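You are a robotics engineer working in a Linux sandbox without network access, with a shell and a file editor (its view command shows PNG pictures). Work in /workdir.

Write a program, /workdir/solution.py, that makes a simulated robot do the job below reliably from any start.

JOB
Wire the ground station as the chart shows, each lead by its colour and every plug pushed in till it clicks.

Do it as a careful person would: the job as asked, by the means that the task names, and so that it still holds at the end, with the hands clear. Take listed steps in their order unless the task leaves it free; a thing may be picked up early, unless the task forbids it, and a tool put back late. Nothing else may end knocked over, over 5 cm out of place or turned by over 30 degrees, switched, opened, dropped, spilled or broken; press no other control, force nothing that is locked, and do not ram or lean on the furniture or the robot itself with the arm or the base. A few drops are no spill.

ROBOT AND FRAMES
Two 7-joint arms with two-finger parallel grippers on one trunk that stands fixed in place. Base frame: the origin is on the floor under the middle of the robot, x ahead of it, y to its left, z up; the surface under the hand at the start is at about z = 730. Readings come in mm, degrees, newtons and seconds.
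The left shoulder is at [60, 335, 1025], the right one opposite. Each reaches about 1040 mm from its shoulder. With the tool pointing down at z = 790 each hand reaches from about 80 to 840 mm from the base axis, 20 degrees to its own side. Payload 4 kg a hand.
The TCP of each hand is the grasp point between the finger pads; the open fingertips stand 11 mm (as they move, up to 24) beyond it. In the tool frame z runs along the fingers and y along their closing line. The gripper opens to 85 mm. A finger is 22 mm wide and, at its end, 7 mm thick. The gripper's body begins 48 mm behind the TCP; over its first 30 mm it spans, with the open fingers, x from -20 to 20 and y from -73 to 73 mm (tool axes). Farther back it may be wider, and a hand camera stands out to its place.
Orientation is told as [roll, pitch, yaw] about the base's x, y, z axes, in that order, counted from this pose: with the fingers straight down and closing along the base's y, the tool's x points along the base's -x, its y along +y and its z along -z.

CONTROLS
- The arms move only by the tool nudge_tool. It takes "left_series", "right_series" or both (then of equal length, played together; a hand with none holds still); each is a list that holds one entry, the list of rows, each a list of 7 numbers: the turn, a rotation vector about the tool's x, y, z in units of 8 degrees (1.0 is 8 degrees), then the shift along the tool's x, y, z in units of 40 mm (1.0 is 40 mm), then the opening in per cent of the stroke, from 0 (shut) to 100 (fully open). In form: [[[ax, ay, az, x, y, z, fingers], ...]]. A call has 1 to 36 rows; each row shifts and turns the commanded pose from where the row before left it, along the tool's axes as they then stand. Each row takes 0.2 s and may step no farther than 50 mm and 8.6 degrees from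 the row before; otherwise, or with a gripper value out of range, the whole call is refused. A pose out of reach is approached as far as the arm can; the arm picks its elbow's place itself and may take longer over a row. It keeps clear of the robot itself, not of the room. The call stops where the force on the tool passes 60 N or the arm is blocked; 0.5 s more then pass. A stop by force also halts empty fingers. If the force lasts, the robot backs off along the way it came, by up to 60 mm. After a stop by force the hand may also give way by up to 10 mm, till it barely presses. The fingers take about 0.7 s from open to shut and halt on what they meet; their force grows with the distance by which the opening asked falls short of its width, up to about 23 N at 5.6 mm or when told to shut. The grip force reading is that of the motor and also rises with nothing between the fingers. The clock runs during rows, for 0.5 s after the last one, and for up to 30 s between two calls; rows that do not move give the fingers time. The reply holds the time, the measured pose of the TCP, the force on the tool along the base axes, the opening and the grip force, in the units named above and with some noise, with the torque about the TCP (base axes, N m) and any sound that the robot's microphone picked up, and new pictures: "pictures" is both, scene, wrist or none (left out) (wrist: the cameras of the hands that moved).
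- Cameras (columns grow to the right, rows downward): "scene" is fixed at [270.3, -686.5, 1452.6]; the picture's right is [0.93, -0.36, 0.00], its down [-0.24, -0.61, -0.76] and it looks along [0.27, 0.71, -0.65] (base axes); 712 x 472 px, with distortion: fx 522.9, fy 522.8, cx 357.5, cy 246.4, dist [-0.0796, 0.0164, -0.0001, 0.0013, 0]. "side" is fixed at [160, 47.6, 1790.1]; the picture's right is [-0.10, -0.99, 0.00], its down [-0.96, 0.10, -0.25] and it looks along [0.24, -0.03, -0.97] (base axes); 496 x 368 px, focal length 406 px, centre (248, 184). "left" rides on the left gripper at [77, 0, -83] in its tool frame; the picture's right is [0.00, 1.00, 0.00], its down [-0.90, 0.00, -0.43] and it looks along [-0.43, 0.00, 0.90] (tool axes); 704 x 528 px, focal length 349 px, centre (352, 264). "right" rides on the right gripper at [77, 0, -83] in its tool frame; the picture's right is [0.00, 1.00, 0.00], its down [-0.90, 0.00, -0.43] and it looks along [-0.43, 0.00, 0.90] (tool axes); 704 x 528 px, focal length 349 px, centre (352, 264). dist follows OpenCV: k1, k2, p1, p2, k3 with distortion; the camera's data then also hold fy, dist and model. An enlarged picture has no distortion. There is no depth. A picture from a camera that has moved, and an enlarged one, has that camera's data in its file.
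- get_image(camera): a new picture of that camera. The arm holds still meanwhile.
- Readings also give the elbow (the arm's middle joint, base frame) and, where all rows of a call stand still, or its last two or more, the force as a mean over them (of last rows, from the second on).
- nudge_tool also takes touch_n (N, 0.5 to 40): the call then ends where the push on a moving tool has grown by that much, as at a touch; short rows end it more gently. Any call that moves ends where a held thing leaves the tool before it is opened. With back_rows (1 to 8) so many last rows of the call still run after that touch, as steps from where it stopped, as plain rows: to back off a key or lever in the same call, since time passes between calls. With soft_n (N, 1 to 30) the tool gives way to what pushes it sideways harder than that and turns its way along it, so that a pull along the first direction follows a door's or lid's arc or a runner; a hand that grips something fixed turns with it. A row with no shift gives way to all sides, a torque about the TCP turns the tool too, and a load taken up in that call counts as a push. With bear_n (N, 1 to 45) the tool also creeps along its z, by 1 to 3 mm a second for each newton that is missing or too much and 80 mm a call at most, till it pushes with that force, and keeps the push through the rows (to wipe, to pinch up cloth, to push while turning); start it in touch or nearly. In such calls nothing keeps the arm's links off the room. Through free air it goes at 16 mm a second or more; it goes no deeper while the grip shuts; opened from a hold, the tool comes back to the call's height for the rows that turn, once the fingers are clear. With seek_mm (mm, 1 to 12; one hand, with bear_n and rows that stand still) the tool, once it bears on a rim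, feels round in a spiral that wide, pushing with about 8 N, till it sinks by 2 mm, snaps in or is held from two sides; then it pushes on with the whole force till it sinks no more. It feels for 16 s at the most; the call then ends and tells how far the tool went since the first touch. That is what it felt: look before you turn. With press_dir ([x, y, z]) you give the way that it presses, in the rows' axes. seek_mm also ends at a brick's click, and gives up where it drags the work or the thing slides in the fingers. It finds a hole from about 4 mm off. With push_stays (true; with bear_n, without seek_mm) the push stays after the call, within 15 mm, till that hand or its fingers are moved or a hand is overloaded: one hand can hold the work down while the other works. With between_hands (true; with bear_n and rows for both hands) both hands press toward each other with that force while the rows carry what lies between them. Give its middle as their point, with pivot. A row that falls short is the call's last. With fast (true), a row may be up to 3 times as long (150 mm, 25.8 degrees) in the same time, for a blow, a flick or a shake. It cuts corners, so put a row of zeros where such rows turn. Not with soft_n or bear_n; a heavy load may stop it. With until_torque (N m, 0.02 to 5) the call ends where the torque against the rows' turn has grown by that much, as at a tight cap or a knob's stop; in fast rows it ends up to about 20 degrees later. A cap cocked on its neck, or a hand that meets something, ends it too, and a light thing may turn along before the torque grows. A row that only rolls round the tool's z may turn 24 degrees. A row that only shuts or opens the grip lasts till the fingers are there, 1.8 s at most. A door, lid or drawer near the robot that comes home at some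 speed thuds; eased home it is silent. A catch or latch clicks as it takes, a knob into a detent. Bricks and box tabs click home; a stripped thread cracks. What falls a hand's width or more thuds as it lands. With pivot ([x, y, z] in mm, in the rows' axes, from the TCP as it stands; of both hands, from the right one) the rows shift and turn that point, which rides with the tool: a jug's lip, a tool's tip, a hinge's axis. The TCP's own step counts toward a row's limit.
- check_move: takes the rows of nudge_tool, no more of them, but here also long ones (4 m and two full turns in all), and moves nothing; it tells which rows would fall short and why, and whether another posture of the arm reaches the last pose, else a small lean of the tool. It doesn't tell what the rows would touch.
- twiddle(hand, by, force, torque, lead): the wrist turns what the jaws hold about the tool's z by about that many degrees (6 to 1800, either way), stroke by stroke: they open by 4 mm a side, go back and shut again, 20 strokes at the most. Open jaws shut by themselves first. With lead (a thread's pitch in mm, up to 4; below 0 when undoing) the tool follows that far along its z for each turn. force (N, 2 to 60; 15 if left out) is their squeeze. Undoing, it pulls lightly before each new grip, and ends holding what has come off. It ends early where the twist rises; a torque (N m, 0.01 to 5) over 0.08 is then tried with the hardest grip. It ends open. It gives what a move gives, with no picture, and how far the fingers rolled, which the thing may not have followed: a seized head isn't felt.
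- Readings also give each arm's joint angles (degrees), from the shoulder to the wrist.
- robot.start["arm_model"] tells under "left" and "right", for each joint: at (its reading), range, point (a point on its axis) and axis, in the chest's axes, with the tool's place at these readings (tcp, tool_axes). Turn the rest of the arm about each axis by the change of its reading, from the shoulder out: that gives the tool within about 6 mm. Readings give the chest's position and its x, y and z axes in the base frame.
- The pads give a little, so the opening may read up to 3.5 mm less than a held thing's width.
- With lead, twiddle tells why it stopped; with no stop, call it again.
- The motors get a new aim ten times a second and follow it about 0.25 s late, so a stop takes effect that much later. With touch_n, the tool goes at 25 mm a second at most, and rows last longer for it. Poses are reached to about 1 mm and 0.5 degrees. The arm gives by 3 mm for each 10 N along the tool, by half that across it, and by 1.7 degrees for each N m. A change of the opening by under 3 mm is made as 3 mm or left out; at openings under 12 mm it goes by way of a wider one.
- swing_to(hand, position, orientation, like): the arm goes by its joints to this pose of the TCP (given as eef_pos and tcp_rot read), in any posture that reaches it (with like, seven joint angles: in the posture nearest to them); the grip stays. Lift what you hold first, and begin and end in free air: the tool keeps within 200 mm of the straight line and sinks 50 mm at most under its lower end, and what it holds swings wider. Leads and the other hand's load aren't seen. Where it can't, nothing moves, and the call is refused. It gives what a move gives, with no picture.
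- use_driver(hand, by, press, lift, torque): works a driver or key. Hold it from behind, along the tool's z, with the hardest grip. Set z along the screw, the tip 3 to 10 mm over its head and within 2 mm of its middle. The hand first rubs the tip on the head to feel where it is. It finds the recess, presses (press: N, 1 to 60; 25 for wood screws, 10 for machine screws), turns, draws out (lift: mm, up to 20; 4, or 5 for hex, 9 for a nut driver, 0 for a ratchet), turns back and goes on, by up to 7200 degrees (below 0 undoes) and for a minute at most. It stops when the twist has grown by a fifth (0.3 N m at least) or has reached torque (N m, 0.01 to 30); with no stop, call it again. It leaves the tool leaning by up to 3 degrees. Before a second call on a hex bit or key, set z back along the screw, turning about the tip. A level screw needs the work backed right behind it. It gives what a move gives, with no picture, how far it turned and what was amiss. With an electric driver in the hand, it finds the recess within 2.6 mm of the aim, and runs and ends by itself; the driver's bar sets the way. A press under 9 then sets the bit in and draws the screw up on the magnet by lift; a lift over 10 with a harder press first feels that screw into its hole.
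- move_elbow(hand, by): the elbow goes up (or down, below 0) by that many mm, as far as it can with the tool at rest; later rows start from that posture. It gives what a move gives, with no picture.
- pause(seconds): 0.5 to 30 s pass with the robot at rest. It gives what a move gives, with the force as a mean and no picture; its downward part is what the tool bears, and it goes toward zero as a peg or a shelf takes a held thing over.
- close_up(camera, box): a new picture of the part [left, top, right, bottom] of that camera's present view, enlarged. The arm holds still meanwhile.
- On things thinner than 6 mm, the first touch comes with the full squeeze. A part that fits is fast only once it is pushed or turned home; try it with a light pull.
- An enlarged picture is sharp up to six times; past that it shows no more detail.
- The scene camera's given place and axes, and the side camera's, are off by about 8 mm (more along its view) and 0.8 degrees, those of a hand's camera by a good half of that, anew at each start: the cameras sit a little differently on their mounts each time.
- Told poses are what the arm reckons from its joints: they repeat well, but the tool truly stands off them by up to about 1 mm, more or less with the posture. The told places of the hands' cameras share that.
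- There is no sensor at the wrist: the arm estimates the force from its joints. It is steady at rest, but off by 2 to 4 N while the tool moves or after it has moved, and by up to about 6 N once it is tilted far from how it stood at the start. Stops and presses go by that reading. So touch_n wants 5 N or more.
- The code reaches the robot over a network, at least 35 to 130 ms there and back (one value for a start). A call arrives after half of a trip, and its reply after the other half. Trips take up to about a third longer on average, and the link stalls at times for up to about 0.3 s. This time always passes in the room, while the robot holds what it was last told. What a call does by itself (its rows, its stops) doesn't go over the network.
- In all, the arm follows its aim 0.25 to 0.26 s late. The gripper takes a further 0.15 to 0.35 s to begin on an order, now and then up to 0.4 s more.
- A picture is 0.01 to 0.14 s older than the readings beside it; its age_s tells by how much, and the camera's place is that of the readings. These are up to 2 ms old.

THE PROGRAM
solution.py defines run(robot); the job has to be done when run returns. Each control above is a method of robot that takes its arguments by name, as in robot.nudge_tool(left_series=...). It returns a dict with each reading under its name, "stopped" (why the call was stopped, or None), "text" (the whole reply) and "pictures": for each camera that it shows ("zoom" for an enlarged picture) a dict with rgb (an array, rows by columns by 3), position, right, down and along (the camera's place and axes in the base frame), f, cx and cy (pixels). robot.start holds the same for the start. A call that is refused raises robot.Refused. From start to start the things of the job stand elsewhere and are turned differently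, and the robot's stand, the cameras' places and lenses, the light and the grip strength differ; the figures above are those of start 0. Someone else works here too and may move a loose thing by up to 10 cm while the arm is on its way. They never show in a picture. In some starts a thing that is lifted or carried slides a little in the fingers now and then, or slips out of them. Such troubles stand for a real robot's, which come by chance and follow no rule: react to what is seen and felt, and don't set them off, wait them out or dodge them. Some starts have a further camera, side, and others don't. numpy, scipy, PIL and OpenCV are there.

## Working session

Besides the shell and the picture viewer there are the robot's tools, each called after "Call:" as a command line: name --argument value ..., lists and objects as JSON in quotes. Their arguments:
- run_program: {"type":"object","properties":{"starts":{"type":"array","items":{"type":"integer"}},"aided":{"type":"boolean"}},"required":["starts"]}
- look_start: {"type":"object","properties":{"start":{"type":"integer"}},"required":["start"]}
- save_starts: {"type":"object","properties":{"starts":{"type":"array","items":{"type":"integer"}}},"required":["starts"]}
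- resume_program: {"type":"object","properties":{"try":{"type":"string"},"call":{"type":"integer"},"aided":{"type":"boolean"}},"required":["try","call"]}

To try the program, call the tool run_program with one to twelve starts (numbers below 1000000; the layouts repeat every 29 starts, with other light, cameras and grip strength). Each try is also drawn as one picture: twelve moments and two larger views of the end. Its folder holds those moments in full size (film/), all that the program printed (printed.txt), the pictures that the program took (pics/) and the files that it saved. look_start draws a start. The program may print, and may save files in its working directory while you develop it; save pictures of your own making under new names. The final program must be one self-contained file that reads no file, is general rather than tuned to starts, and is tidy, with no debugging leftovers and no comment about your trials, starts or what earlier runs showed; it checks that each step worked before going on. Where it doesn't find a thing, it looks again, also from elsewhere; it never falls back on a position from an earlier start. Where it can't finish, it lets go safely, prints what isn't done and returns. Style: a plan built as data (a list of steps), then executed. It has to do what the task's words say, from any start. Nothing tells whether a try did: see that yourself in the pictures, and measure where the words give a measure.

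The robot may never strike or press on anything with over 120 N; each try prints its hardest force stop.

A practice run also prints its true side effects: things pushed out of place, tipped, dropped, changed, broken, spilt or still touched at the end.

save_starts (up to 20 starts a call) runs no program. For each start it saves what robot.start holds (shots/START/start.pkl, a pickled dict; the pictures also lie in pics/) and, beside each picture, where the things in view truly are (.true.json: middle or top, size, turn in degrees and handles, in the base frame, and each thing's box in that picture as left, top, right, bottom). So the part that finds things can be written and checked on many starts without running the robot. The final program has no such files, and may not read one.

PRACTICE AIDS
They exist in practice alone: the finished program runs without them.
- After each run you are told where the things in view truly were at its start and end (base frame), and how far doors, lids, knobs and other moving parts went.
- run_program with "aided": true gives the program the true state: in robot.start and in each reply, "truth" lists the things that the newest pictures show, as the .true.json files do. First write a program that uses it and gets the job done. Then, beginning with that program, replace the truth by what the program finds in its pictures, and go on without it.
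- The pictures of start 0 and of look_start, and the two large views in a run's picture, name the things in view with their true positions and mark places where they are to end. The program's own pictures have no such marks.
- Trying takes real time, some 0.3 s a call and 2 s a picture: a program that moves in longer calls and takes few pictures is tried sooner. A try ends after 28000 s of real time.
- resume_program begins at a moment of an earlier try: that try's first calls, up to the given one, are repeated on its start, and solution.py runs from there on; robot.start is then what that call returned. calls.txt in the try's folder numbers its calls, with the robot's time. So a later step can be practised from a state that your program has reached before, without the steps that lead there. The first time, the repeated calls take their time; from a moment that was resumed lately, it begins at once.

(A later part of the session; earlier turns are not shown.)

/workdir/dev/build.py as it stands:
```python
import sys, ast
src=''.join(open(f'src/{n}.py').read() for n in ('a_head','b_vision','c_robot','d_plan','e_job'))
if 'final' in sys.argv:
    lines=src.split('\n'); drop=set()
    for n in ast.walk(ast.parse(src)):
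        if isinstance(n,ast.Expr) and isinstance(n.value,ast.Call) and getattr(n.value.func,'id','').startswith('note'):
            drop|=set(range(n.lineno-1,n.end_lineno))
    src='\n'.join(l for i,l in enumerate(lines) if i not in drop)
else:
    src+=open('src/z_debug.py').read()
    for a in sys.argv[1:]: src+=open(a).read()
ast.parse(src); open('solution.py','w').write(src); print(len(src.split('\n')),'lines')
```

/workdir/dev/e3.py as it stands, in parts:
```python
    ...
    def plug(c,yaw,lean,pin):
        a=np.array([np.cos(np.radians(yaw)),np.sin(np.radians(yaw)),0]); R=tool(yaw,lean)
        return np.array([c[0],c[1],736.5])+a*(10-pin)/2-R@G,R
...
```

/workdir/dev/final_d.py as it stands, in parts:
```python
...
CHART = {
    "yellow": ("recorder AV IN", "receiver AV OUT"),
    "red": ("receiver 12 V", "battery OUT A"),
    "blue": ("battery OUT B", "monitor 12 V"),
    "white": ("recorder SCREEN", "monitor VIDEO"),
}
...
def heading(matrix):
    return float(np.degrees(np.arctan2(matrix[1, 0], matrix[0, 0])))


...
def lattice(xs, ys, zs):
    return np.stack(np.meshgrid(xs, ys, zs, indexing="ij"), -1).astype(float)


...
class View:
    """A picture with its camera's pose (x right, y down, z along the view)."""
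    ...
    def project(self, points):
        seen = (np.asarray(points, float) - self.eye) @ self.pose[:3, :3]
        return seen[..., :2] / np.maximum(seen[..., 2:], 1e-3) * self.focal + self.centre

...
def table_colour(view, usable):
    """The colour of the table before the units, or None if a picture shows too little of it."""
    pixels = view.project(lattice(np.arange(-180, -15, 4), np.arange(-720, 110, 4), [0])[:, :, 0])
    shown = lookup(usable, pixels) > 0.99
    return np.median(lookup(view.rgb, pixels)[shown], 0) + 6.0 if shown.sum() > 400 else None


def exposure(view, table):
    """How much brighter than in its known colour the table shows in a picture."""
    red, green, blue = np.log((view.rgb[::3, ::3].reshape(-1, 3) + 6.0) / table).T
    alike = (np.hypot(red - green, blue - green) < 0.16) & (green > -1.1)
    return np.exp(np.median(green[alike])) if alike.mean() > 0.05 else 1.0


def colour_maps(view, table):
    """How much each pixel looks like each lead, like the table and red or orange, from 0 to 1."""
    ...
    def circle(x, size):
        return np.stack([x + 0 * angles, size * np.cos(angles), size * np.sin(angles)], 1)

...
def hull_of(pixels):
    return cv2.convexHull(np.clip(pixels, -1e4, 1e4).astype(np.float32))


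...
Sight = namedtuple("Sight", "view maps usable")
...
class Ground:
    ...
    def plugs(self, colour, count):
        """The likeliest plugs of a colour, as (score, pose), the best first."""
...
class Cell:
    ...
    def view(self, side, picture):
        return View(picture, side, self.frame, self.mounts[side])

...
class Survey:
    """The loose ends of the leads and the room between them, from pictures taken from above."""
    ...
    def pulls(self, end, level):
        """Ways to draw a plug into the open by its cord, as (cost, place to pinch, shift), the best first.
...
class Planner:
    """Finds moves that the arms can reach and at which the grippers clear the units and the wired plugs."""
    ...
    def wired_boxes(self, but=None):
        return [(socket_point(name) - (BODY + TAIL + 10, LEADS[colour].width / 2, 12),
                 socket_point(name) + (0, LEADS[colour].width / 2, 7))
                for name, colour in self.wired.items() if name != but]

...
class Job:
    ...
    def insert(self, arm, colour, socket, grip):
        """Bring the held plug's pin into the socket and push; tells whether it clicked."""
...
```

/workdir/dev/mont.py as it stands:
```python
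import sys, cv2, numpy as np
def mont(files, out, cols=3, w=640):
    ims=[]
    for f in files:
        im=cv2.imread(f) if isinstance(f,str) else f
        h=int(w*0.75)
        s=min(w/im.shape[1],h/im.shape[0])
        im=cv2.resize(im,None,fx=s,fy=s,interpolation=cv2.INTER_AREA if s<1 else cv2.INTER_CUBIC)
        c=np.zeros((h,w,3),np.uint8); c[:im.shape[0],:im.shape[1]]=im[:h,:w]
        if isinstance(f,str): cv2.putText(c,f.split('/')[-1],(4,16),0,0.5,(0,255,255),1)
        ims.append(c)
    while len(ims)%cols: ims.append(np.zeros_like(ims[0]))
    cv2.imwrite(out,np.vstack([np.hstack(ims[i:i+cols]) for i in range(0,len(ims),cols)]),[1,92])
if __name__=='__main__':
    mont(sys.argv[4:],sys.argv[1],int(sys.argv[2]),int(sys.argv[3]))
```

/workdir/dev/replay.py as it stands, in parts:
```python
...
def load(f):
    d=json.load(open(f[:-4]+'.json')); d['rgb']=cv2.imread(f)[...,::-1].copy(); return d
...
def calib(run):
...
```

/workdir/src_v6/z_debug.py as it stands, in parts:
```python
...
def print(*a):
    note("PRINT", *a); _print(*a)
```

```bash
cd /workdir && sed -n 30,125p src/d_plan.py; cat dev/t30.py; cat dev/t31.py; cat dev/mkresume.py
```

```text
def finger_places(plug, lead, sight, wired):
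    """Ways to set the fingers down round a plug, the clearest first."""
    ground = Ground([sight], plug[:2, 3] - 50, np.minimum(plug[:2, 3] + 50, (-1, np.inf)), 0.7)
    local = apply(inv(flat(plug, 6)), ground.points)
    x, y = local[..., 0], abs(local[..., 1])
    own = box_distance(local, (-TAIL - 8, -2.5, -9), (BODY + lead.pin, 2.5, 9)) < 2.5
    own |= box_distance(local, (-BODY, -lead.width / 2, -9), (BODY, lead.width / 2, 9)) < 2.5
    own = ndimage.binary_dilation(own, iterations=3) & (ground.maps[lead.colour] > 0.2) | own
    taken = ndimage.binary_opening((np.max([ground.maps[colour] for colour in LEADS], 0) > 0.5) & ~own, iterations=2)
    bodies = ground.distance_from(ground.distance_from(~taken) > 4) < 4.5
    from_cords, from_bodies = ground.distance_from(taken), ground.distance_from(bodies)
    on_top = ndimage.binary_opening((other_leads(ground.maps, lead.colour) > 0.6) & (ground.maps[lead.colour] < 0.4))
    on_top &= (abs(x) < BODY - 1) & (y < lead.width / 2 - 1)
    crossing = x[(x > 0) & (x < BODY + lead.pin + 4) & (y < lead.width / 2 + 1) & (taken | on_top)]
    retreat = BODY + lead.pin + 10 - np.percentile(crossing, 10) if len(crossing) > 12 else 0.0
    hanging = taken & (retreat > 0)
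    for socket, colour in wired.items():
        hanging |= taken & (ground.maps[colour] > 0.5) & (norm(ground.points - socket_point(socket), axis=-1) < 150)
    from_hanging = ground.distance_from(hanging)
    places = []
    for back, (aside, play) in itertools.product((18, 21, 15, 24, 12), ((0, 13), (0, 8), (2.5, 12), (-2.5, 12))):
        opening = lead.width + play
        prints = finger_prints(plug, lead.width, back, aside, opening, 7.5)
        to_cords, to_hanging = ground.read(from_cords, prints), ground.read(from_hanging, prints)
        to_bodies = ground.read(from_bodies, finger_prints(plug, lead.width, back, aside, opening, 14))
        penalty = abs(back - 18) * 0.6 + 13 - play + abs(aside) + CROWDED * (on_top & (abs(x - BODY + back) < 13)).any()
        penalty += BARRED * (to_hanging.min() < 0.2)
        for lift, gaps in ((0.0, np.append(to_cords, to_bodies)), (CORD, np.append(to_hanging, to_bodies))):
            crowding = 3 * max(3 - gaps.min(), 0) + (gaps < 0.2).sum() + CROWDED * (gaps.min() < 0.2)
            places.append(Place(penalty + crowding + 6 * lift, back, aside, opening, lift, retreat))
    return sorted(places)


class Survey:
    """The loose ends of the leads and the room between them, from pictures taken from above."""

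    def __init__(self, sights, wired, phantoms):
        self.sights, self.wired, self.phantoms = sights, wired, phantoms
        self.ground = ground = Ground(sights, (-400, -950), (-1, 340), 1.25)
        self.leads = {colour: ndimage.binary_opening(ground.maps[colour] > 0.5) for colour in LEADS}
        covered = ndimage.binary_dilation(np.any(list(self.leads.values()), 0), iterations=2)
        top = covered | (ground.maps["table"] > 0.5)
        self.inland = ground.distance_from(ndimage.binary_opening(~top, iterations=5))
        self.ends = [end for colour in CHART for end in self.loose_ends(colour)]

    def sight_of(self, plug):
        """The sight that shows a plug and its cord most steeply."""
        point = apply(plug, (-TAIL, 0, 0))
        return min(self.sights, key=lambda sight: norm(sight.view.eye - point) + 1e3 * (
            sight.view.sample(sight.usable, point[None, None]).item() < 0.5 and plug[2, 3] < SOCKET_Z))

    def room(self, colour, long_too=True):
        """The distance of each place from the other leads."""
        masks = [mask for other, mask in self.leads.items() if other != colour and (long_too or not is_long(other))]
        return self.ground.distance_from(np.any(masks, 0))

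    def loose_ends(self, colour):
        """A lead's ends that are in no socket yet. One whose plug is hidden is traced from the other end."""
        free = [socket for socket in CHART[colour] if socket not in self.wired]
        if not free:
            return []
        plugs = [plug for score, plug in self.ground.plugs(colour, len(free) + len(self.phantoms))
                 if score > 0.72 and all(norm(plug[:3, 3] - point) > 10 for point in self.phantoms)][:len(free)]
        anchors = plugs + [plug_before(socket_point(socket), 0) for socket in CHART[colour] if socket in self.wired]
        found = [(plug, self.sight_of(plug), trace_cord(self.sight_of(plug), colour, plug)) for plug in plugs]
        if anchors and len(plugs) < len(free):
            sight = self.sight_of(anchors[0])
            found.append((None, sight, trace_cord(sight, colour, anchors[0])[::-1]))
        found.sort(key=lambda item: -item[2][0, 1])
        return [End(colour, socket, plug, cord, covers(sight, colour, cord), sight.view.eye)
                for socket, (plug, sight, cord) in zip(free, found)]

    def is_loose(self, colour):
        return any(socket not in self.wired for socket in CHART[colour])

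    def is_half_wired(self, colour):
        return sum(socket in self.wired for socket in CHART[colour]) == 1

    @staticmethod
    def pinned_by(end):
        """The leads that would be lifted or looped if this end's plug were taken up."""
        return [other for other, distance in end.covers.items()
                if distance < (45 if is_long(other) else 150 if is_long(end.colour) else np.inf)]

    def is_trapped(self, end):
        """Whether this end has to be drawn out from under another lead before its plug can be taken up."""
        return any(end.covers[other] < 45 or not self.is_loose(other) for other in self.pinned_by(end))

    def awkwardness(self, end):
        """What speaks against wiring this end next."""
        if end.plug is None:
            return 250.0
        place = finger_places(end.plug, LEADS[end.colour], self.sight_of(end.plug), self.wired)[0]
        left, right = (SOCKETS[socket].y for socket in CHART[end.colour])
import sys; sys.path.insert(0,'dev')
from replay import *
run='runs/037_start7043'
frame,mounts,P=calib(run)
def mk(P,wired):
    out=[]
    for n,k,f in P:
        v=S.View(load(f),k,frame,mounts[k]); u=np.zeros(v.rgb.shape[:2],np.float32); u[:330]=1
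        t=S.table_colour(v,u); t=t*S.exposure(v,t)
        for low,high in S.Planner(None,wired).wired_boxes():
            c=S.lattice(*zip(np.add(low,(8,-2,3)),np.add(high,(0,2,2)))).reshape(-1,3)
            cv2.fillConvexPoly(u,S.hull_of(v.project(c)).astype(np.int32),0.0)
        out.append(S.Sight(v,S.colour_maps(v,t),u))
    return out
wired={s:c for c,ss in S.CHART.items() for s in ss if s not in ('receiver AV OUT','receiver 12 V')}
ss=mk([p for p in P if 229<=p[0]<=233],wired)
s=S.Survey(ss,wired,[])
for e in s.ends:
    print(e.colour,e.socket,e.covers,s.awkwardness(e),e.plug[:3,3])
    sight=s.sight_of(e.plug); cord=e.cord
    points = S.ndimage.map_coordinates(cord, np.meshgrid(np.arange(1, len(cord) - 2, 1 / S.LINK), range(3)), order=1).T
    shown = {name: sight.view.sample(image, points[None])[0] for name, image in sight.maps.items()}
    for c in ('yellow','red'): print(c,np.round(shown[c][25:70]*9).astype(int))
    px=sight.view.project(cord); im=sight.view.rgb.copy(); c=px[10].astype(int)
    im=cv2.resize(im[c[1]-50:c[1]+50,c[0]-66:c[0]+66],None,fx=6,fy=6,interpolation=cv2.INTER_NEAREST)
    for p in px: cv2.circle(im,tuple(((p-c+(66.5,50.5))*6).astype(int).tolist()),2,(0,255,255),-1)
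    cv2.imwrite(f'/tmp/c_{e.colour}.png',im[...,::-1])
"""Collect crossings from the recorded surveys."""
import sys; sys.path.insert(0,'dev')
from replay import *
import pickle
from multiprocessing import Pool
def views(rec):
    out=[]
    for d in rec['views']:
        v=S.View.__new__(S.View); v.rgb=cv2.imdecode(d['rgb'],1); v.side=d['side']; v.focal=d['focal']; v.centre=d['centre']; v.pose=d['pose']; v.eye=v.pose[:3,3]
        u=cv2.imdecode(d['usable'],0).astype(np.float32)
        t=S.table_colour(v,u)
        if t is None: t=np.array([150.,135,110])
        out.append(S.Sight(v,S.colour_maps(v,t*S.exposure(v,t)),u))
    return out
def one(f):
    res=[]
    cv2.setNumThreads(1)
    for rec in pickle.load(open(f,'rb')):
        try: s=S.Survey(views(rec),rec['wired'],[])
        except Exception as e: continue
        for e in s.ends:
            if e.plug is None: continue
            sight=s.sight_of(e.plug); cord=e.cord
            points = S.ndimage.map_coordinates(cord, np.meshgrid(np.arange(1, len(cord) - 2, 1 / S.LINK), range(3)), order=1).T
            tang=np.gradient(points,axis=0); tang/=np.linalg.norm(tang,axis=1,keepdims=True); nrm=tang[:,[1,0,2]]*[-1,1,0]
            offs=np.arange(-12,12.1,1.0)
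            grid=points[None]+offs[:,None,None]*nrm[None]
            strips={c:sight.view.sample(sight.maps[c],grid) for c in S.LEADS}
            rgb=sight.view.sample(sight.view.rgb,grid)
            res.append(dict(run=f.split('/')[1],calls=rec['calls'],colour=e.colour,socket=e.socket,covers=e.covers,strips=strips,rgb=rgb,wired=rec['wired'],scale=sight.view.scale(e.plug[:3,3]),pts=points))
    return res
if __name__=='__main__':
    fs=[f for f in sorted(glob.glob('runs/*/surveys.pkl')) if int(f.split('/')[1][:3])>=int(sys.argv[1])]
    with Pool(os.cpu_count()) as p: R=sum(p.map(one,fs,1),[])
    pickle.dump(R,open('/tmp/cross.pkl','wb')); print(len(fs),len(R))
"""usage: mkresume.py run 'socket,socket' (the unwired ones)"""
import sys; sys.path.insert(0,'dev')
from replay import *
frame,mounts,P=calib(sys.argv[1]); loose=sys.argv[2].split(',')
open('dev/x_probe.py','w').write(f'''

_plan = build_plan
def build_plan(): return _plan()[2:]
_init = Job.__init__
def _new(self, robot):
    a = robot.get_image(camera='left'); b = robot.get_image(camera='right'); r = robot.pause(seconds=0.5)
    robot.start = {{**r, 'pictures': {{**a['pictures'], **b['pictures']}}}}
    _init(self, robot)
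    self.cell.frame = np.array({frame.tolist()})
    self.cell.mounts.update(left=np.array({mounts['left'].tolist()}), right=np.array({mounts['right'].tolist()}))
    for c, ss in CHART.items():
        for s in ss:
            if s not in {loose}: self.wired[s] = c; self.home[s] = None
Job.__init__ = _new
''')
```

```bash
cd /workdir && ls runs/048_start10024 | head -30; ls runs/048_start10024/pics | head -20; ls runs/048_start10024/pics | wc -l; cat runs/048_start10024/printed.txt; ls shots | head -50; ls runs | grep -E "start(19|48|77|106|8023|8052)$"
```

```text
calls.txt
film
film.png
pics
printed.txt
solution.py
000_left.json
000_left.png
000_right.json
000_right.png
000_scene.json
000_scene.png
000_side.json
000_side.png
002_left.json
002_left.png
003_right.json
003_right.png
005_left.json
005_left.png
006_right.json
006_right.png
009_left.json
009_left.png
010_right.json
010_right.png
474
check_socket: the white plug is not in monitor VIDEO
check_socket: the white cord could not be pinched
check_socket: the white cord could not be pinched
check_socket: the white cord could not be pinched
check_socket: the white cord could not be pinched
check_socket: the white cord could not be pinched
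check_socket: the white cord could not be pinched
check_socket: the white cord could not be pinched
Not done, no plug is home at: monitor VIDEO
0
1
10
11
12
13
14
15
16
17
18
19
2
20
21
22
23
24
25
26
27
28
3
3018
3042
4
5
5017
6
6001
6002
6003
6004
6005
6006
6007
6008
6009
6010
6011
6012
6013
6014
6015
6016
6017
6018
6019
7
8
012_start19
020_start48
021_start77
046_start8023
```

```bash
cd /workdir && cat dev/replay.py; cat runs/048_start10024/calls.txt | awk '{print}' | cut -c1-90 | sed -n 1,60p; ls shots/19 shots/19/pics; python3 - <<'E'
import json
d=json.load(open('/workdir/shots/19/pics/000_scene.true.json'))
T=d if isinstance(d,list) else d.get('things')
for t in T: print({k:t[k] for k in t if k in('name','centre','size','yaw','top')})
E
```

```text
"""Rebuild calibration and surveys offline from a run's pictures."""
import sys, json, glob, os, importlib.util
import numpy as np, cv2
spec=importlib.util.spec_from_file_location('S','/tmp/devsol.py'); S=importlib.util.module_from_spec(spec); spec.loader.exec_module(S)
def pics(run):
    out=[]
    for f in sorted(glob.glob(run+'/pics/*.png'), key=lambda f:int(os.path.basename(f).split('_')[0])):
        n,k=os.path.basename(f)[:-4].split('_')
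        if k in('left','right','zoom'): out.append((int(n),k,f))
    return out
def load(f):
    d=json.load(open(f[:-4]+'.json')); d['rgb']=cv2.imread(f)[...,::-1].copy(); return d
if __name__=='__main__':
    P=pics(sys.argv[1]); print([(n,k[0]) for n,k,f in P[:26]], '...', [(n,k[0]) for n,k,f in P[-32:]]); d=load(P[3][2]); d.pop('rgb'); print(d)

def calib(run):
    P=[p for p in pics(run) if p[0]>0 and p[1]!='zoom']
    frame=S.pose((0,0,730)); mounts={'left':np.eye(4),'right':np.eye(4)}; cand=[]; i=0
    while True:
        for n,k,f in P[i:i+2]: cand+=S.socket_candidates(S.View(load(f),k,frame,mounts[k]))
        i+=2; row,count=S.match_row(cand)
        if count>=6: break
    frame=frame@row
    views=[S.View(load(f),k,frame,mounts[k]) for n,k,f in P[i:i+10]]
    for reach in (18,3): frame,mounts,counts=S.calibrate(views,frame,mounts,reach)
    return frame,mounts,P[i+10:]
def sights(P,frame,mounts,wired={}):
    out=[]; tables={k:np.array([150.,135,110]) for k in mounts}
    for n,k,f in P:
        v=S.View(load(f),k,frame,mounts[k]); t=S.table_colour(v)
        if t is not None: tables[k]=t
        u=np.zeros(v.rgb.shape[:2],np.float32); u[:330]=1
        for low,high in S.Planner(None,wired).wired_boxes():
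            c=S.lattice(*zip(np.add(low,(8,-2,3)),np.add(high,(0,2,2)))).reshape(-1,3)
            cv2.fillConvexPoly(u,S.hull_of(v.project(c)).astype(np.int32),0.0)
        out.append(S.Sight(v,S.colour_maps(v,tables[k]),u))
    return out
1 2.3 s nudge_tool
2 2.4 s get_image
3 2.7 s get_image
4 4.7 s nudge_tool
5 4.7 s get_image
6 4.8 s get_image
7 6.9 s nudge_tool
8 7.0 s get_image
9 7.0 s get_image
10 9.0 s nudge_tool
11 9.1 s get_image
12 9.2 s get_image
13 11.1 s nudge_tool
14 11.2 s get_image
15 11.3 s get_image
16 13.0 s nudge_tool
17 13.1 s get_image
18 13.2 s get_image
19 17.7 s nudge_tool
20 17.7 s get_image
21 17.8 s get_image
22 20.1 s nudge_tool
23 20.2 s get_image
24 20.2 s get_image
25 25.9 s nudge_tool
26 25.9 s get_image
27 26.0 s get_image
28 28.3 s nudge_tool
29 28.4 s get_image
30 28.4 s get_image
31 32.0 s nudge_tool
32 32.0 s get_image
33 32.1 s get_image
34 40.3 s nudge_tool
35 40.3 s close_up
36 42.7 s nudge_tool
37 42.8 s check_move
38 44.8 s nudge_tool
39 46.8 s nudge_tool
40 46.8 s close_up
41 49.2 s nudge_tool
42 50.7 s nudge_tool
43 60.0 s nudge_tool
44 60.1 s close_up
45 61.5 s nudge_tool
46 62.4 s nudge_tool
47 63.5 s nudge_tool
48 65.3 s nudge_tool
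49 66.8 s nudge_tool
50 68.4 s nudge_tool
51 69.9 s nudge_tool
52 77.1 s nudge_tool
53 79.5 s nudge_tool
54 79.5 s close_up
55 82.3 s nudge_tool
56 82.3 s get_image
57 82.4 s get_image
58 84.7 s nudge_tool
59 84.8 s get_image
60 84.9 s get_image
shots/19:
pics
start.pkl

shots/19/pics:
000_left.json
000_left.png
000_left.true.json
000_right.json
000_right.png
000_right.true.json
000_scene.json
000_scene.png
000_scene.true.json
000_side.json
000_side.png
000_side.true.json
{'name': 'yellow lead', 'centre': [408.0, 79.0, 733.0]}
{'name': 'yellow plug', 'centre': [470.0, 147.0, 736.0], 'size': [13.0, 13.0, 52.0], 'yaw': -73.0}
{'name': 'yellow plug', 'centre': [498.0, 56.0, 737.0], 'size': [13.0, 13.0, 52.0], 'yaw': -73.0}
{'name': 'red lead', 'centre': [497.0, 75.0, 733.0]}
{'name': 'red plug', 'centre': [578.0, 115.0, 736.0], 'size': [13.0, 13.0, 48.0], 'yaw': -95.0}
{'name': 'red plug', 'centre': [570.0, 20.0, 736.0], 'size': [13.0, 13.0, 48.0], 'yaw': -95.0}
{'name': 'blue lead', 'centre': [405.0, -170.0, 733.0]}
{'name': 'blue plug', 'centre': [499.0, -162.0, 736.0], 'size': [13.0, 13.0, 48.0], 'yaw': -118.0}
{'name': 'blue plug', 'centre': [449.0, -254.0, 736.0], 'size': [13.0, 13.0, 48.0], 'yaw': -118.0}
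{'name': 'white lead', 'centre': [512.0, 67.0, 734.0]}
{'name': 'white plug', 'centre': [646.0, 382.0, 736.0], 'size': [21.0, 12.0, 47.0], 'yaw': -96.0}
{'name': 'white plug', 'centre': [576.0, -244.0, 736.0], 'size': [21.0, 12.0, 47.0], 'yaw': -96.0}
```

View /workdir/runs/048_start10024/film.png

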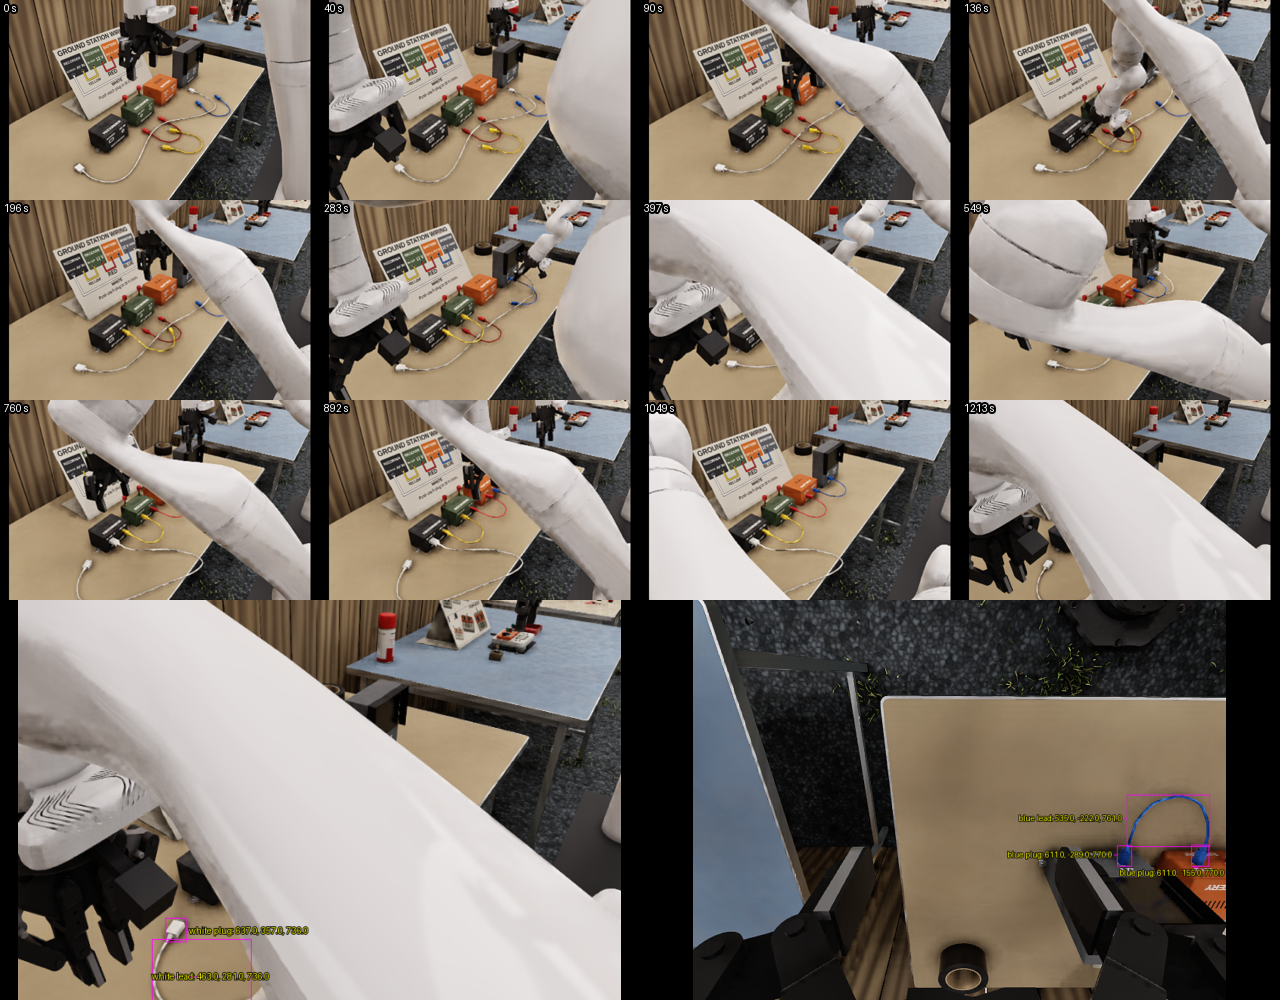

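```bash
cd /workdir && python3 - <<'E'
import json, numpy as np
for s in range(29):
    T={}
    allT=[]
    for cam in('scene','side','left','right'):
        try: d=json.load(open(f'shots/{s}/pics/000_{cam}.true.json'))
        except: continue
        for t in (d if isinstance(d,list) else d.get('things')):
            k=(t['name'],tuple(t.get('centre',t.get('top',[]))))
            T[k]=t
    if s==0: print([ (k[0],k[1],t.get('size')) for k,t in T.items()])
    rec=[t for k,t in T.items() if 'recorder' in k[0]]
    print(s,[(k[0][:8],k[1][:2]) for k,t in T.items() if 'plug' not in k[0] and 'lead' not in k[0]], [k[1][:2] for k in T if k[0]=='white plug'])
E
```

```text
[('yellow lead', (346.0, 42.0, 733.0), None), ('yellow plug', (437.0, 58.0, 736.0), [13.0, 13.0, 52.0]), ('yellow plug', (403.0, -30.0, 736.0), [13.0, 13.0, 52.0]), ('red lead', (343.0, -30.0, 734.0), None), ('red plug', (421.0, 17.0, 736.0), [13.0, 13.0, 48.0]), ('red plug', (419.0, -78.0, 736.0), [13.0, 13.0, 48.0]), ('blue lead', (336.0, -245.0, 733.0), None), ('blue plug', (392.0, -169.0, 736.0), [13.0, 13.0, 48.0]), ('blue plug', (428.0, -267.0, 736.0), [13.0, 13.0, 48.0]), ('white lead', (323.0, 89.0, 733.0), None), ('white plug', (457.0, 404.0, 736.0), [21.0, 12.0, 47.0]), ('white plug', (454.0, -226.0, 736.0), [21.0, 12.0, 47.0]), ('wiring chart', (810.0, 24.0, 863.0), [420.0, 193.0, 265.0])]
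0 [('wiring c', (810.0, 24.0))] [(457.0, 404.0), (454.0, -226.0)]
1 [] [(377.0, 259.0), (400.0, -369.0)]
2 [('wiring c', (832.0, 141.0))] [(446.0, 343.0), (413.0, -286.0)]
3 [] [(414.0, 258.0), (386.0, -371.0)]
4 [('wiring c', (809.0, 12.0))] [(503.0, 305.0), (413.0, -318.0)]
5 [('wiring c', (822.0, 235.0))] [(486.0, 328.0), (456.0, -301.0)]
6 [] [(457.0, 440.0), (463.0, -167.0)]
7 [] [(514.0, 298.0), (530.0, -332.0)]
8 [('wiring c', (794.0, 214.0))] [(408.0, 360.0), (471.0, -262.0)]
9 [('wiring c', (763.0, 19.0))] [(435.0, 326.0), (398.0, -303.0)]
10 [('wiring c', (821.0, 65.0))] [(490.0, 232.0), (440.0, -396.0)]
11 [] [(477.0, 355.0), (433.0, -273.0)]
12 [] [(395.0, 377.0), (534.0, -237.0)]
13 [] [(363.0, 211.0), (481.0, -408.0)]
14 [('wiring c', (793.0, -85.0))] [(339.0, 279.0), (358.0, -323.0)]
15 [] [(524.0, 333.0), (539.0, -297.0)]
16 [] [(547.0, 396.0), (507.0, -233.0)]
17 [] [(379.0, 376.0), (490.0, -243.0)]
18 [] [(535.0, 372.0), (473.0, -254.0)]
19 [] [(646.0, 382.0), (576.0, -244.0)]
20 [] [(567.0, 198.0), (586.0, -431.0)]
21 [] [(412.0, 325.0), (529.0, -295.0)]
22 [('wiring c', (732.0, 49.0))] [(405.0, 289.0), (301.0, -332.0)]
23 [] [(548.0, 391.0), (582.0, -238.0)]
24 [] [(514.0, 255.0), (484.0, -370.0)]
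25 [] [(469.0, 407.0), (553.0, -217.0)]
26 [('wiring c', (748.0, 86.0))] [(371.0, 429.0), (366.0, -223.0)]
27 [('wiring c', (691.0, 227.0))] [(415.0, 342.0), (371.0, -287.0)]
28 [('wiring c', (746.0, 64.0))] [(424.0, 309.0), (424.0, -321.0)]
```

```bash
cd /workdir && python3 dev/build.py >/dev/null && cp solution.py /tmp/devsol.py && python3 dev/build.py final && cmp solution.py dev/final_d.py; python3 dev/mont.py /tmp/m.png 3 520 runs/048_start10024/pics/02{0,1,3,4,6,7}_*.png runs/048_start10024/pics/0{29,30,32}_*.png; ls runs/048_start10024/pics | grep png | sed -n 15,30p
```

```text
1619 lines
019_left.png
020_right.png
022_left.png
023_right.png
026_left.png
027_right.png
030_left.png
031_right.png
033_left.png
034_right.png
037_left.png
038_right.png
041_zoom.png
047_zoom.png
052_zoom.png
064_zoom.png[ WARN:0@0.020] global loadsave.cpp:275 findDecoder imread_('runs/048_start10024/pics/021_*.png'): can't open/read file: check file path/integrity
Traceback (most recent call last):
  File "/workdir/dev/mont.py", line 15, in <module>
    mont(sys.argv[4:],sys.argv[1],int(sys.argv[2]),int(sys.argv[3]))
    ~~~~^^^^^^^^^^^^^^^^^^^^^^^^^^^^^^^^^^^^^^^^^^^^^^^^^^^^^^^^^^^^
  File "/workdir/dev/mont.py", line 7, in mont
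    s=min(w/im.shape[1],h/im.shape[0])
            ^^^^^^^^
AttributeError: 'NoneType' object has no attribute 'shape'
```

```bash
cd /workdir && python3 dev/mont.py /tmp/m.png 3 520 runs/048_start10024/pics/0{22,26,30,33,37,23,27,31,34}_*.png
```

```text
(no output)
```

View /tmp/m.png

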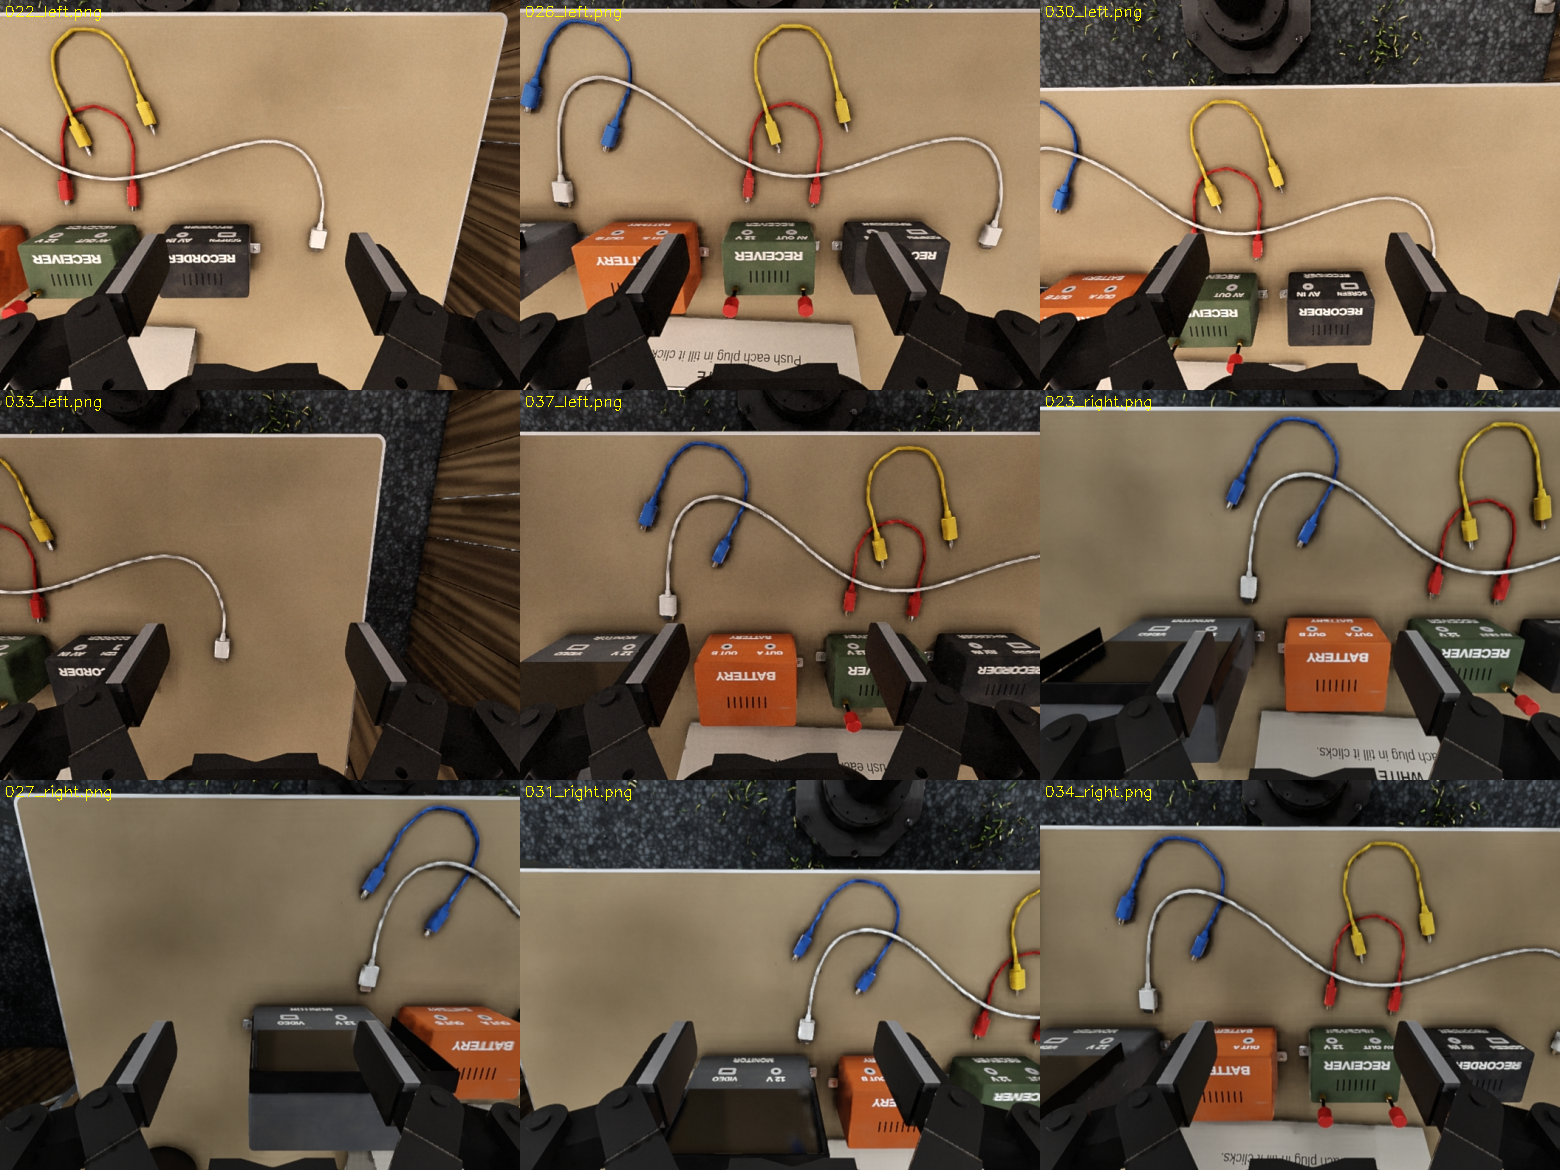

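```bash
cd /workdir && grep -h "reply" runs/0*/log.txt | sed 's/^.*reply//' | sed 's/[0-9.-]\+//g' | cut -c1-150 | sort | uniq -c | sort -rn | head -30; grep -l "pop" runs/0*/log.txt; sed -n 300,340p runs/048_start10024/calls.txt | tr '\n' ';'; ls runs/048_start10024/pics | grep png | awk -F_ '$1>=330 && $1<=420' | tr '\n' ' '
```

```text
   1071   snap
    750  stopped in row  (left hand): the force on the tool changed by as much as was asked; the commanded pose now li 
    517  stopped in row  (right hand): the force on the tool changed by as much as was asked; the commanded pose now l 
     13  stopped in row  (left hand): the force on the tool changed by as much as was asked; the commanded pose now l 
      4  stopped in row  (right hand): the arm was blocked (hand on something outside); the commanded pose is now the  
      3  stopped in row  (right hand): the held thing left the tool; the commanded pose is now the measured one 
      3  stopped in row  (left hand): it sank and bears again, or is held from two sides; the commanded pose is now th 
      2  stopped in row  (right hand): the force on the tool changed by as much as was asked; the commanded pose now  
      2  stopped in row  (left hand): the held thing left the tool; the commanded pose is now the measured one 
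      1  stopped in row  (right hand): the force on the tool passed its limit at  N (the readings are from after the thud
      1  stopped in row  (right hand): the force on the tool changed by as much as was asked; the commanded pose now l pop
      1  stopped in row  (right hand): it sank and bears again, or is held from two sides; the commanded pose is now t snap
      1  stopped in row  (left hand): the force on the tool passed its limit at  N (the readings are from after the  
      1  stopped in row  (left hand): the force on the tool passed its limit at  N (the readings are from after the 
      1  stopped in row  (left hand): the force on the tool changed by as much as was asked; the commanded pose now li pop
      1   thud
      1   pop
runs/030_start4026/log.txt
runs/040_start7043/log.txt
runs/044_start7043/log.txt
300 522.7 s nudge_tool;301 524.2 s nudge_tool;302 525.6 s nudge_tool;303 527.1 s nudge_tool;304 534.4 s nudge_tool;305 537.0 s nudge_tool;306 537.0 s close_up;307 540.2 s nudge_tool;308 540.2 s get_image;309 540.3 s get_image;310 542.5 s nudge_tool;311 542.5 s get_image;312 542.6 s get_image;313 545.6 s nudge_tool;314 545.7 s get_image;315 545.7 s get_image;316 548.7 s nudge_tool;317 548.7 s get_image;318 548.8 s get_image;319 552.2 s nudge_tool;320 552.3 s get_image;321 552.4 s get_image;322 560.1 s nudge_tool;323 560.1 s check_move;324 560.2 s check_move;325 564.4 s nudge_tool;326 566.3 s nudge_tool;327 569.1 s nudge_tool;328 570.9 s nudge_tool;329 571.6 s nudge_tool;330 573.2 s nudge_tool;331 574.0 s nudge_tool;332 581.3 s nudge_tool;333 582.9 s nudge_tool;334 591.3 s nudge_tool;335 595.9 s nudge_tool;336 595.9 s get_image;337 596.0 s get_image;338 598.3 s nudge_tool;339 598.4 s get_image;340 598.4 s get_image;332_zoom.png 336_zoom.png 347_zoom.png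 349_left.png 350_right.png 352_left.png 353_right.png 355_left.png 356_right.png 359_left.png 360_right.png 362_left.png 363_right.png 379_left.png 380_right.png 382_left.png 383_right.png 398_left.png 399_right.png 401_left.png 402_right.png 404_zoom.png 418_left.png 419_right.png 
```

```bash
cd /workdir && cat > dev/t32.py <<'E'
import sys; sys.path.insert(0,'dev')
from replay import *
run='runs/048_start10024'
frame,mounts,P=calib(run)
print(frame[:3,3],S.heading(frame))
def mk(P,wired):
    out=[]
    for n,k,f in P:
        v=S.View(load(f),k,frame,mounts[k]); u=np.zeros(v.rgb.shape[:2],np.float32); u[:312]=1
        t=S.table_colour(v,u)
        if t is None: t=np.array([150.,135,110])
        t=t*S.exposure(v,t)
        for low,high in S.Planner(None,wired).wired_boxes():
            c=S.lattice(*zip(np.add(low,(8,-2,3)),np.add(high,(0,2,2)))).reshape(-1,3)
            cv2.fillConvexPoly(u,S.hull_of(v.project(c)).astype(np.int32),0.0)
        out.append(S.Sight(v,S.colour_maps(v,t),u))
    return out
wired={s:c for c,ss in S.CHART.items() for s in ss if s not in ('recorder SCREEN',)}
ss=mk([p for p in P if 349<=p[0]<=363],wired)
s=S.Survey(ss,wired,[])
for e in s.ends:
    print(e.colour,e.socket,e.covers,len(e.cord)*4,e.cord[0],e.cord[-1],e.eye)
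    sight=[x for x in ss if np.allclose(x.view.eye,e.eye)][0]
    im=sight.view.rgb.copy()
    for p in sight.view.project(e.cord): cv2.circle(im,tuple(p.astype(int).tolist()),1,(0,255,255),-1)
    cv2.imwrite('/tmp/a.png',im[...,::-1])
E
python3 dev/t32.py && python3 dev/mont.py /tmp/m.png 2 700 /tmp/a.png runs/048_start10024/pics/{349,352,350}_*.png
```

```text
[622.8 252.7 730.2] 0.11911287977515526
white recorder SCREEN {'yellow': 289.0, 'red': 441.0} 508 [ 4.3 92.6  4. ] [ -78.9 -320.7    4. ] [-142.4   43.3  361.8]
```

View /tmp/m.png

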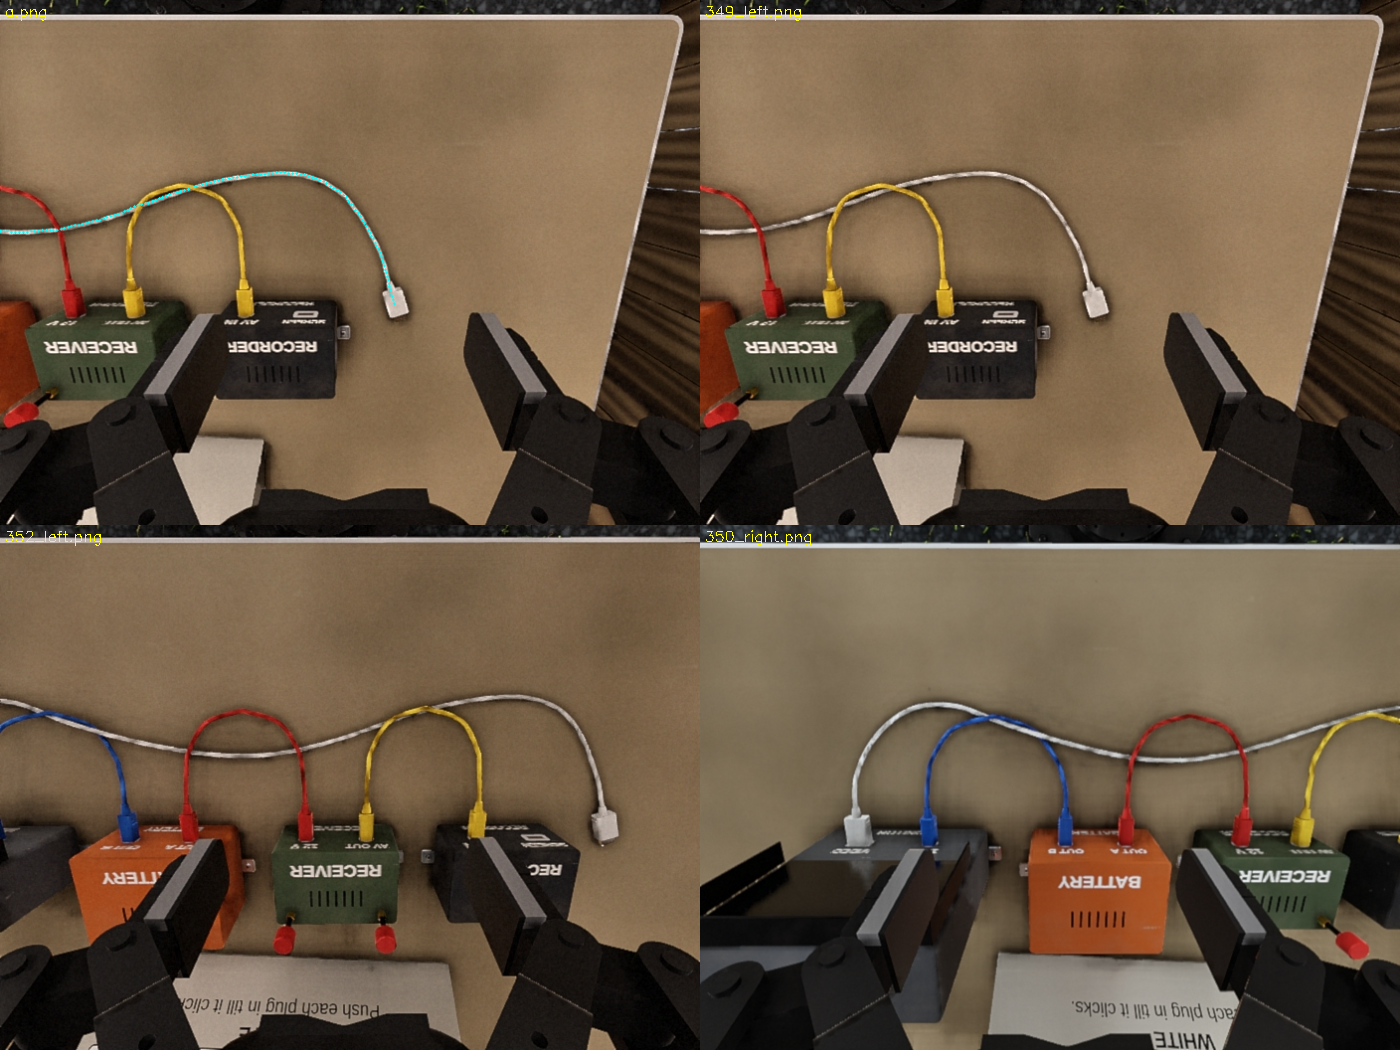

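```bash
cd /workdir && cat >> dev/t32.py <<'E'
print([round(sc,2) for sc,p in s.ground.plugs('white',3)])
s=S.Survey(ss,wired,[s.ends[0].plug[:3,3]])
for e in s.ends:
    print(e.colour,e.socket,e.plug,e.covers,len(e.cord)*4,e.cord[0],e.cord[-1],e.eye)
    sight=[x for x in ss if np.allclose(x.view.eye,e.eye)][0]
    im=sight.view.rgb.copy()
    for p in sight.view.project(e.cord): cv2.circle(im,tuple(p.astype(int).tolist()),1,(0,255,255),-1)
    cv2.imwrite('/tmp/a.png',im[...,::-1])
    for c,site,shift in s.pulls(e,0)[:3]: print(c,site[:3,3],shift)
E
python3 dev/t32.py && python3 dev/mont.py /tmp/m.png 2 700 /tmp/a.png runs/048_start10024/pics/{379,380,383}_*.png
```

```text
[622.8 252.7 730.2] 0.11911287977515526
white recorder SCREEN {'yellow': 289.0, 'red': 441.0} 508 [ 4.3 92.6  4. ] [ -78.9 -320.7    4. ] [-142.4   43.3  361.8]
[0.72, 0.53, 0.52]
white recorder SCREEN None {'red': 28.0, 'blue': 190.0} 444 [ -79.  -283.5    4. ] [  16.4 -605.2    4. ] [-145.8 -652.9  359.4]
33.955928776765276 [ -89.2 -362.6    0. ] [-141.    51.3    0. ]
34.35888345376597 [ -89.2 -362.6    0. ] [-110.    0.    0.]
35.8948965707703 [ -89.2 -362.6    0. ] [-103.4  -37.6    0. ]
```

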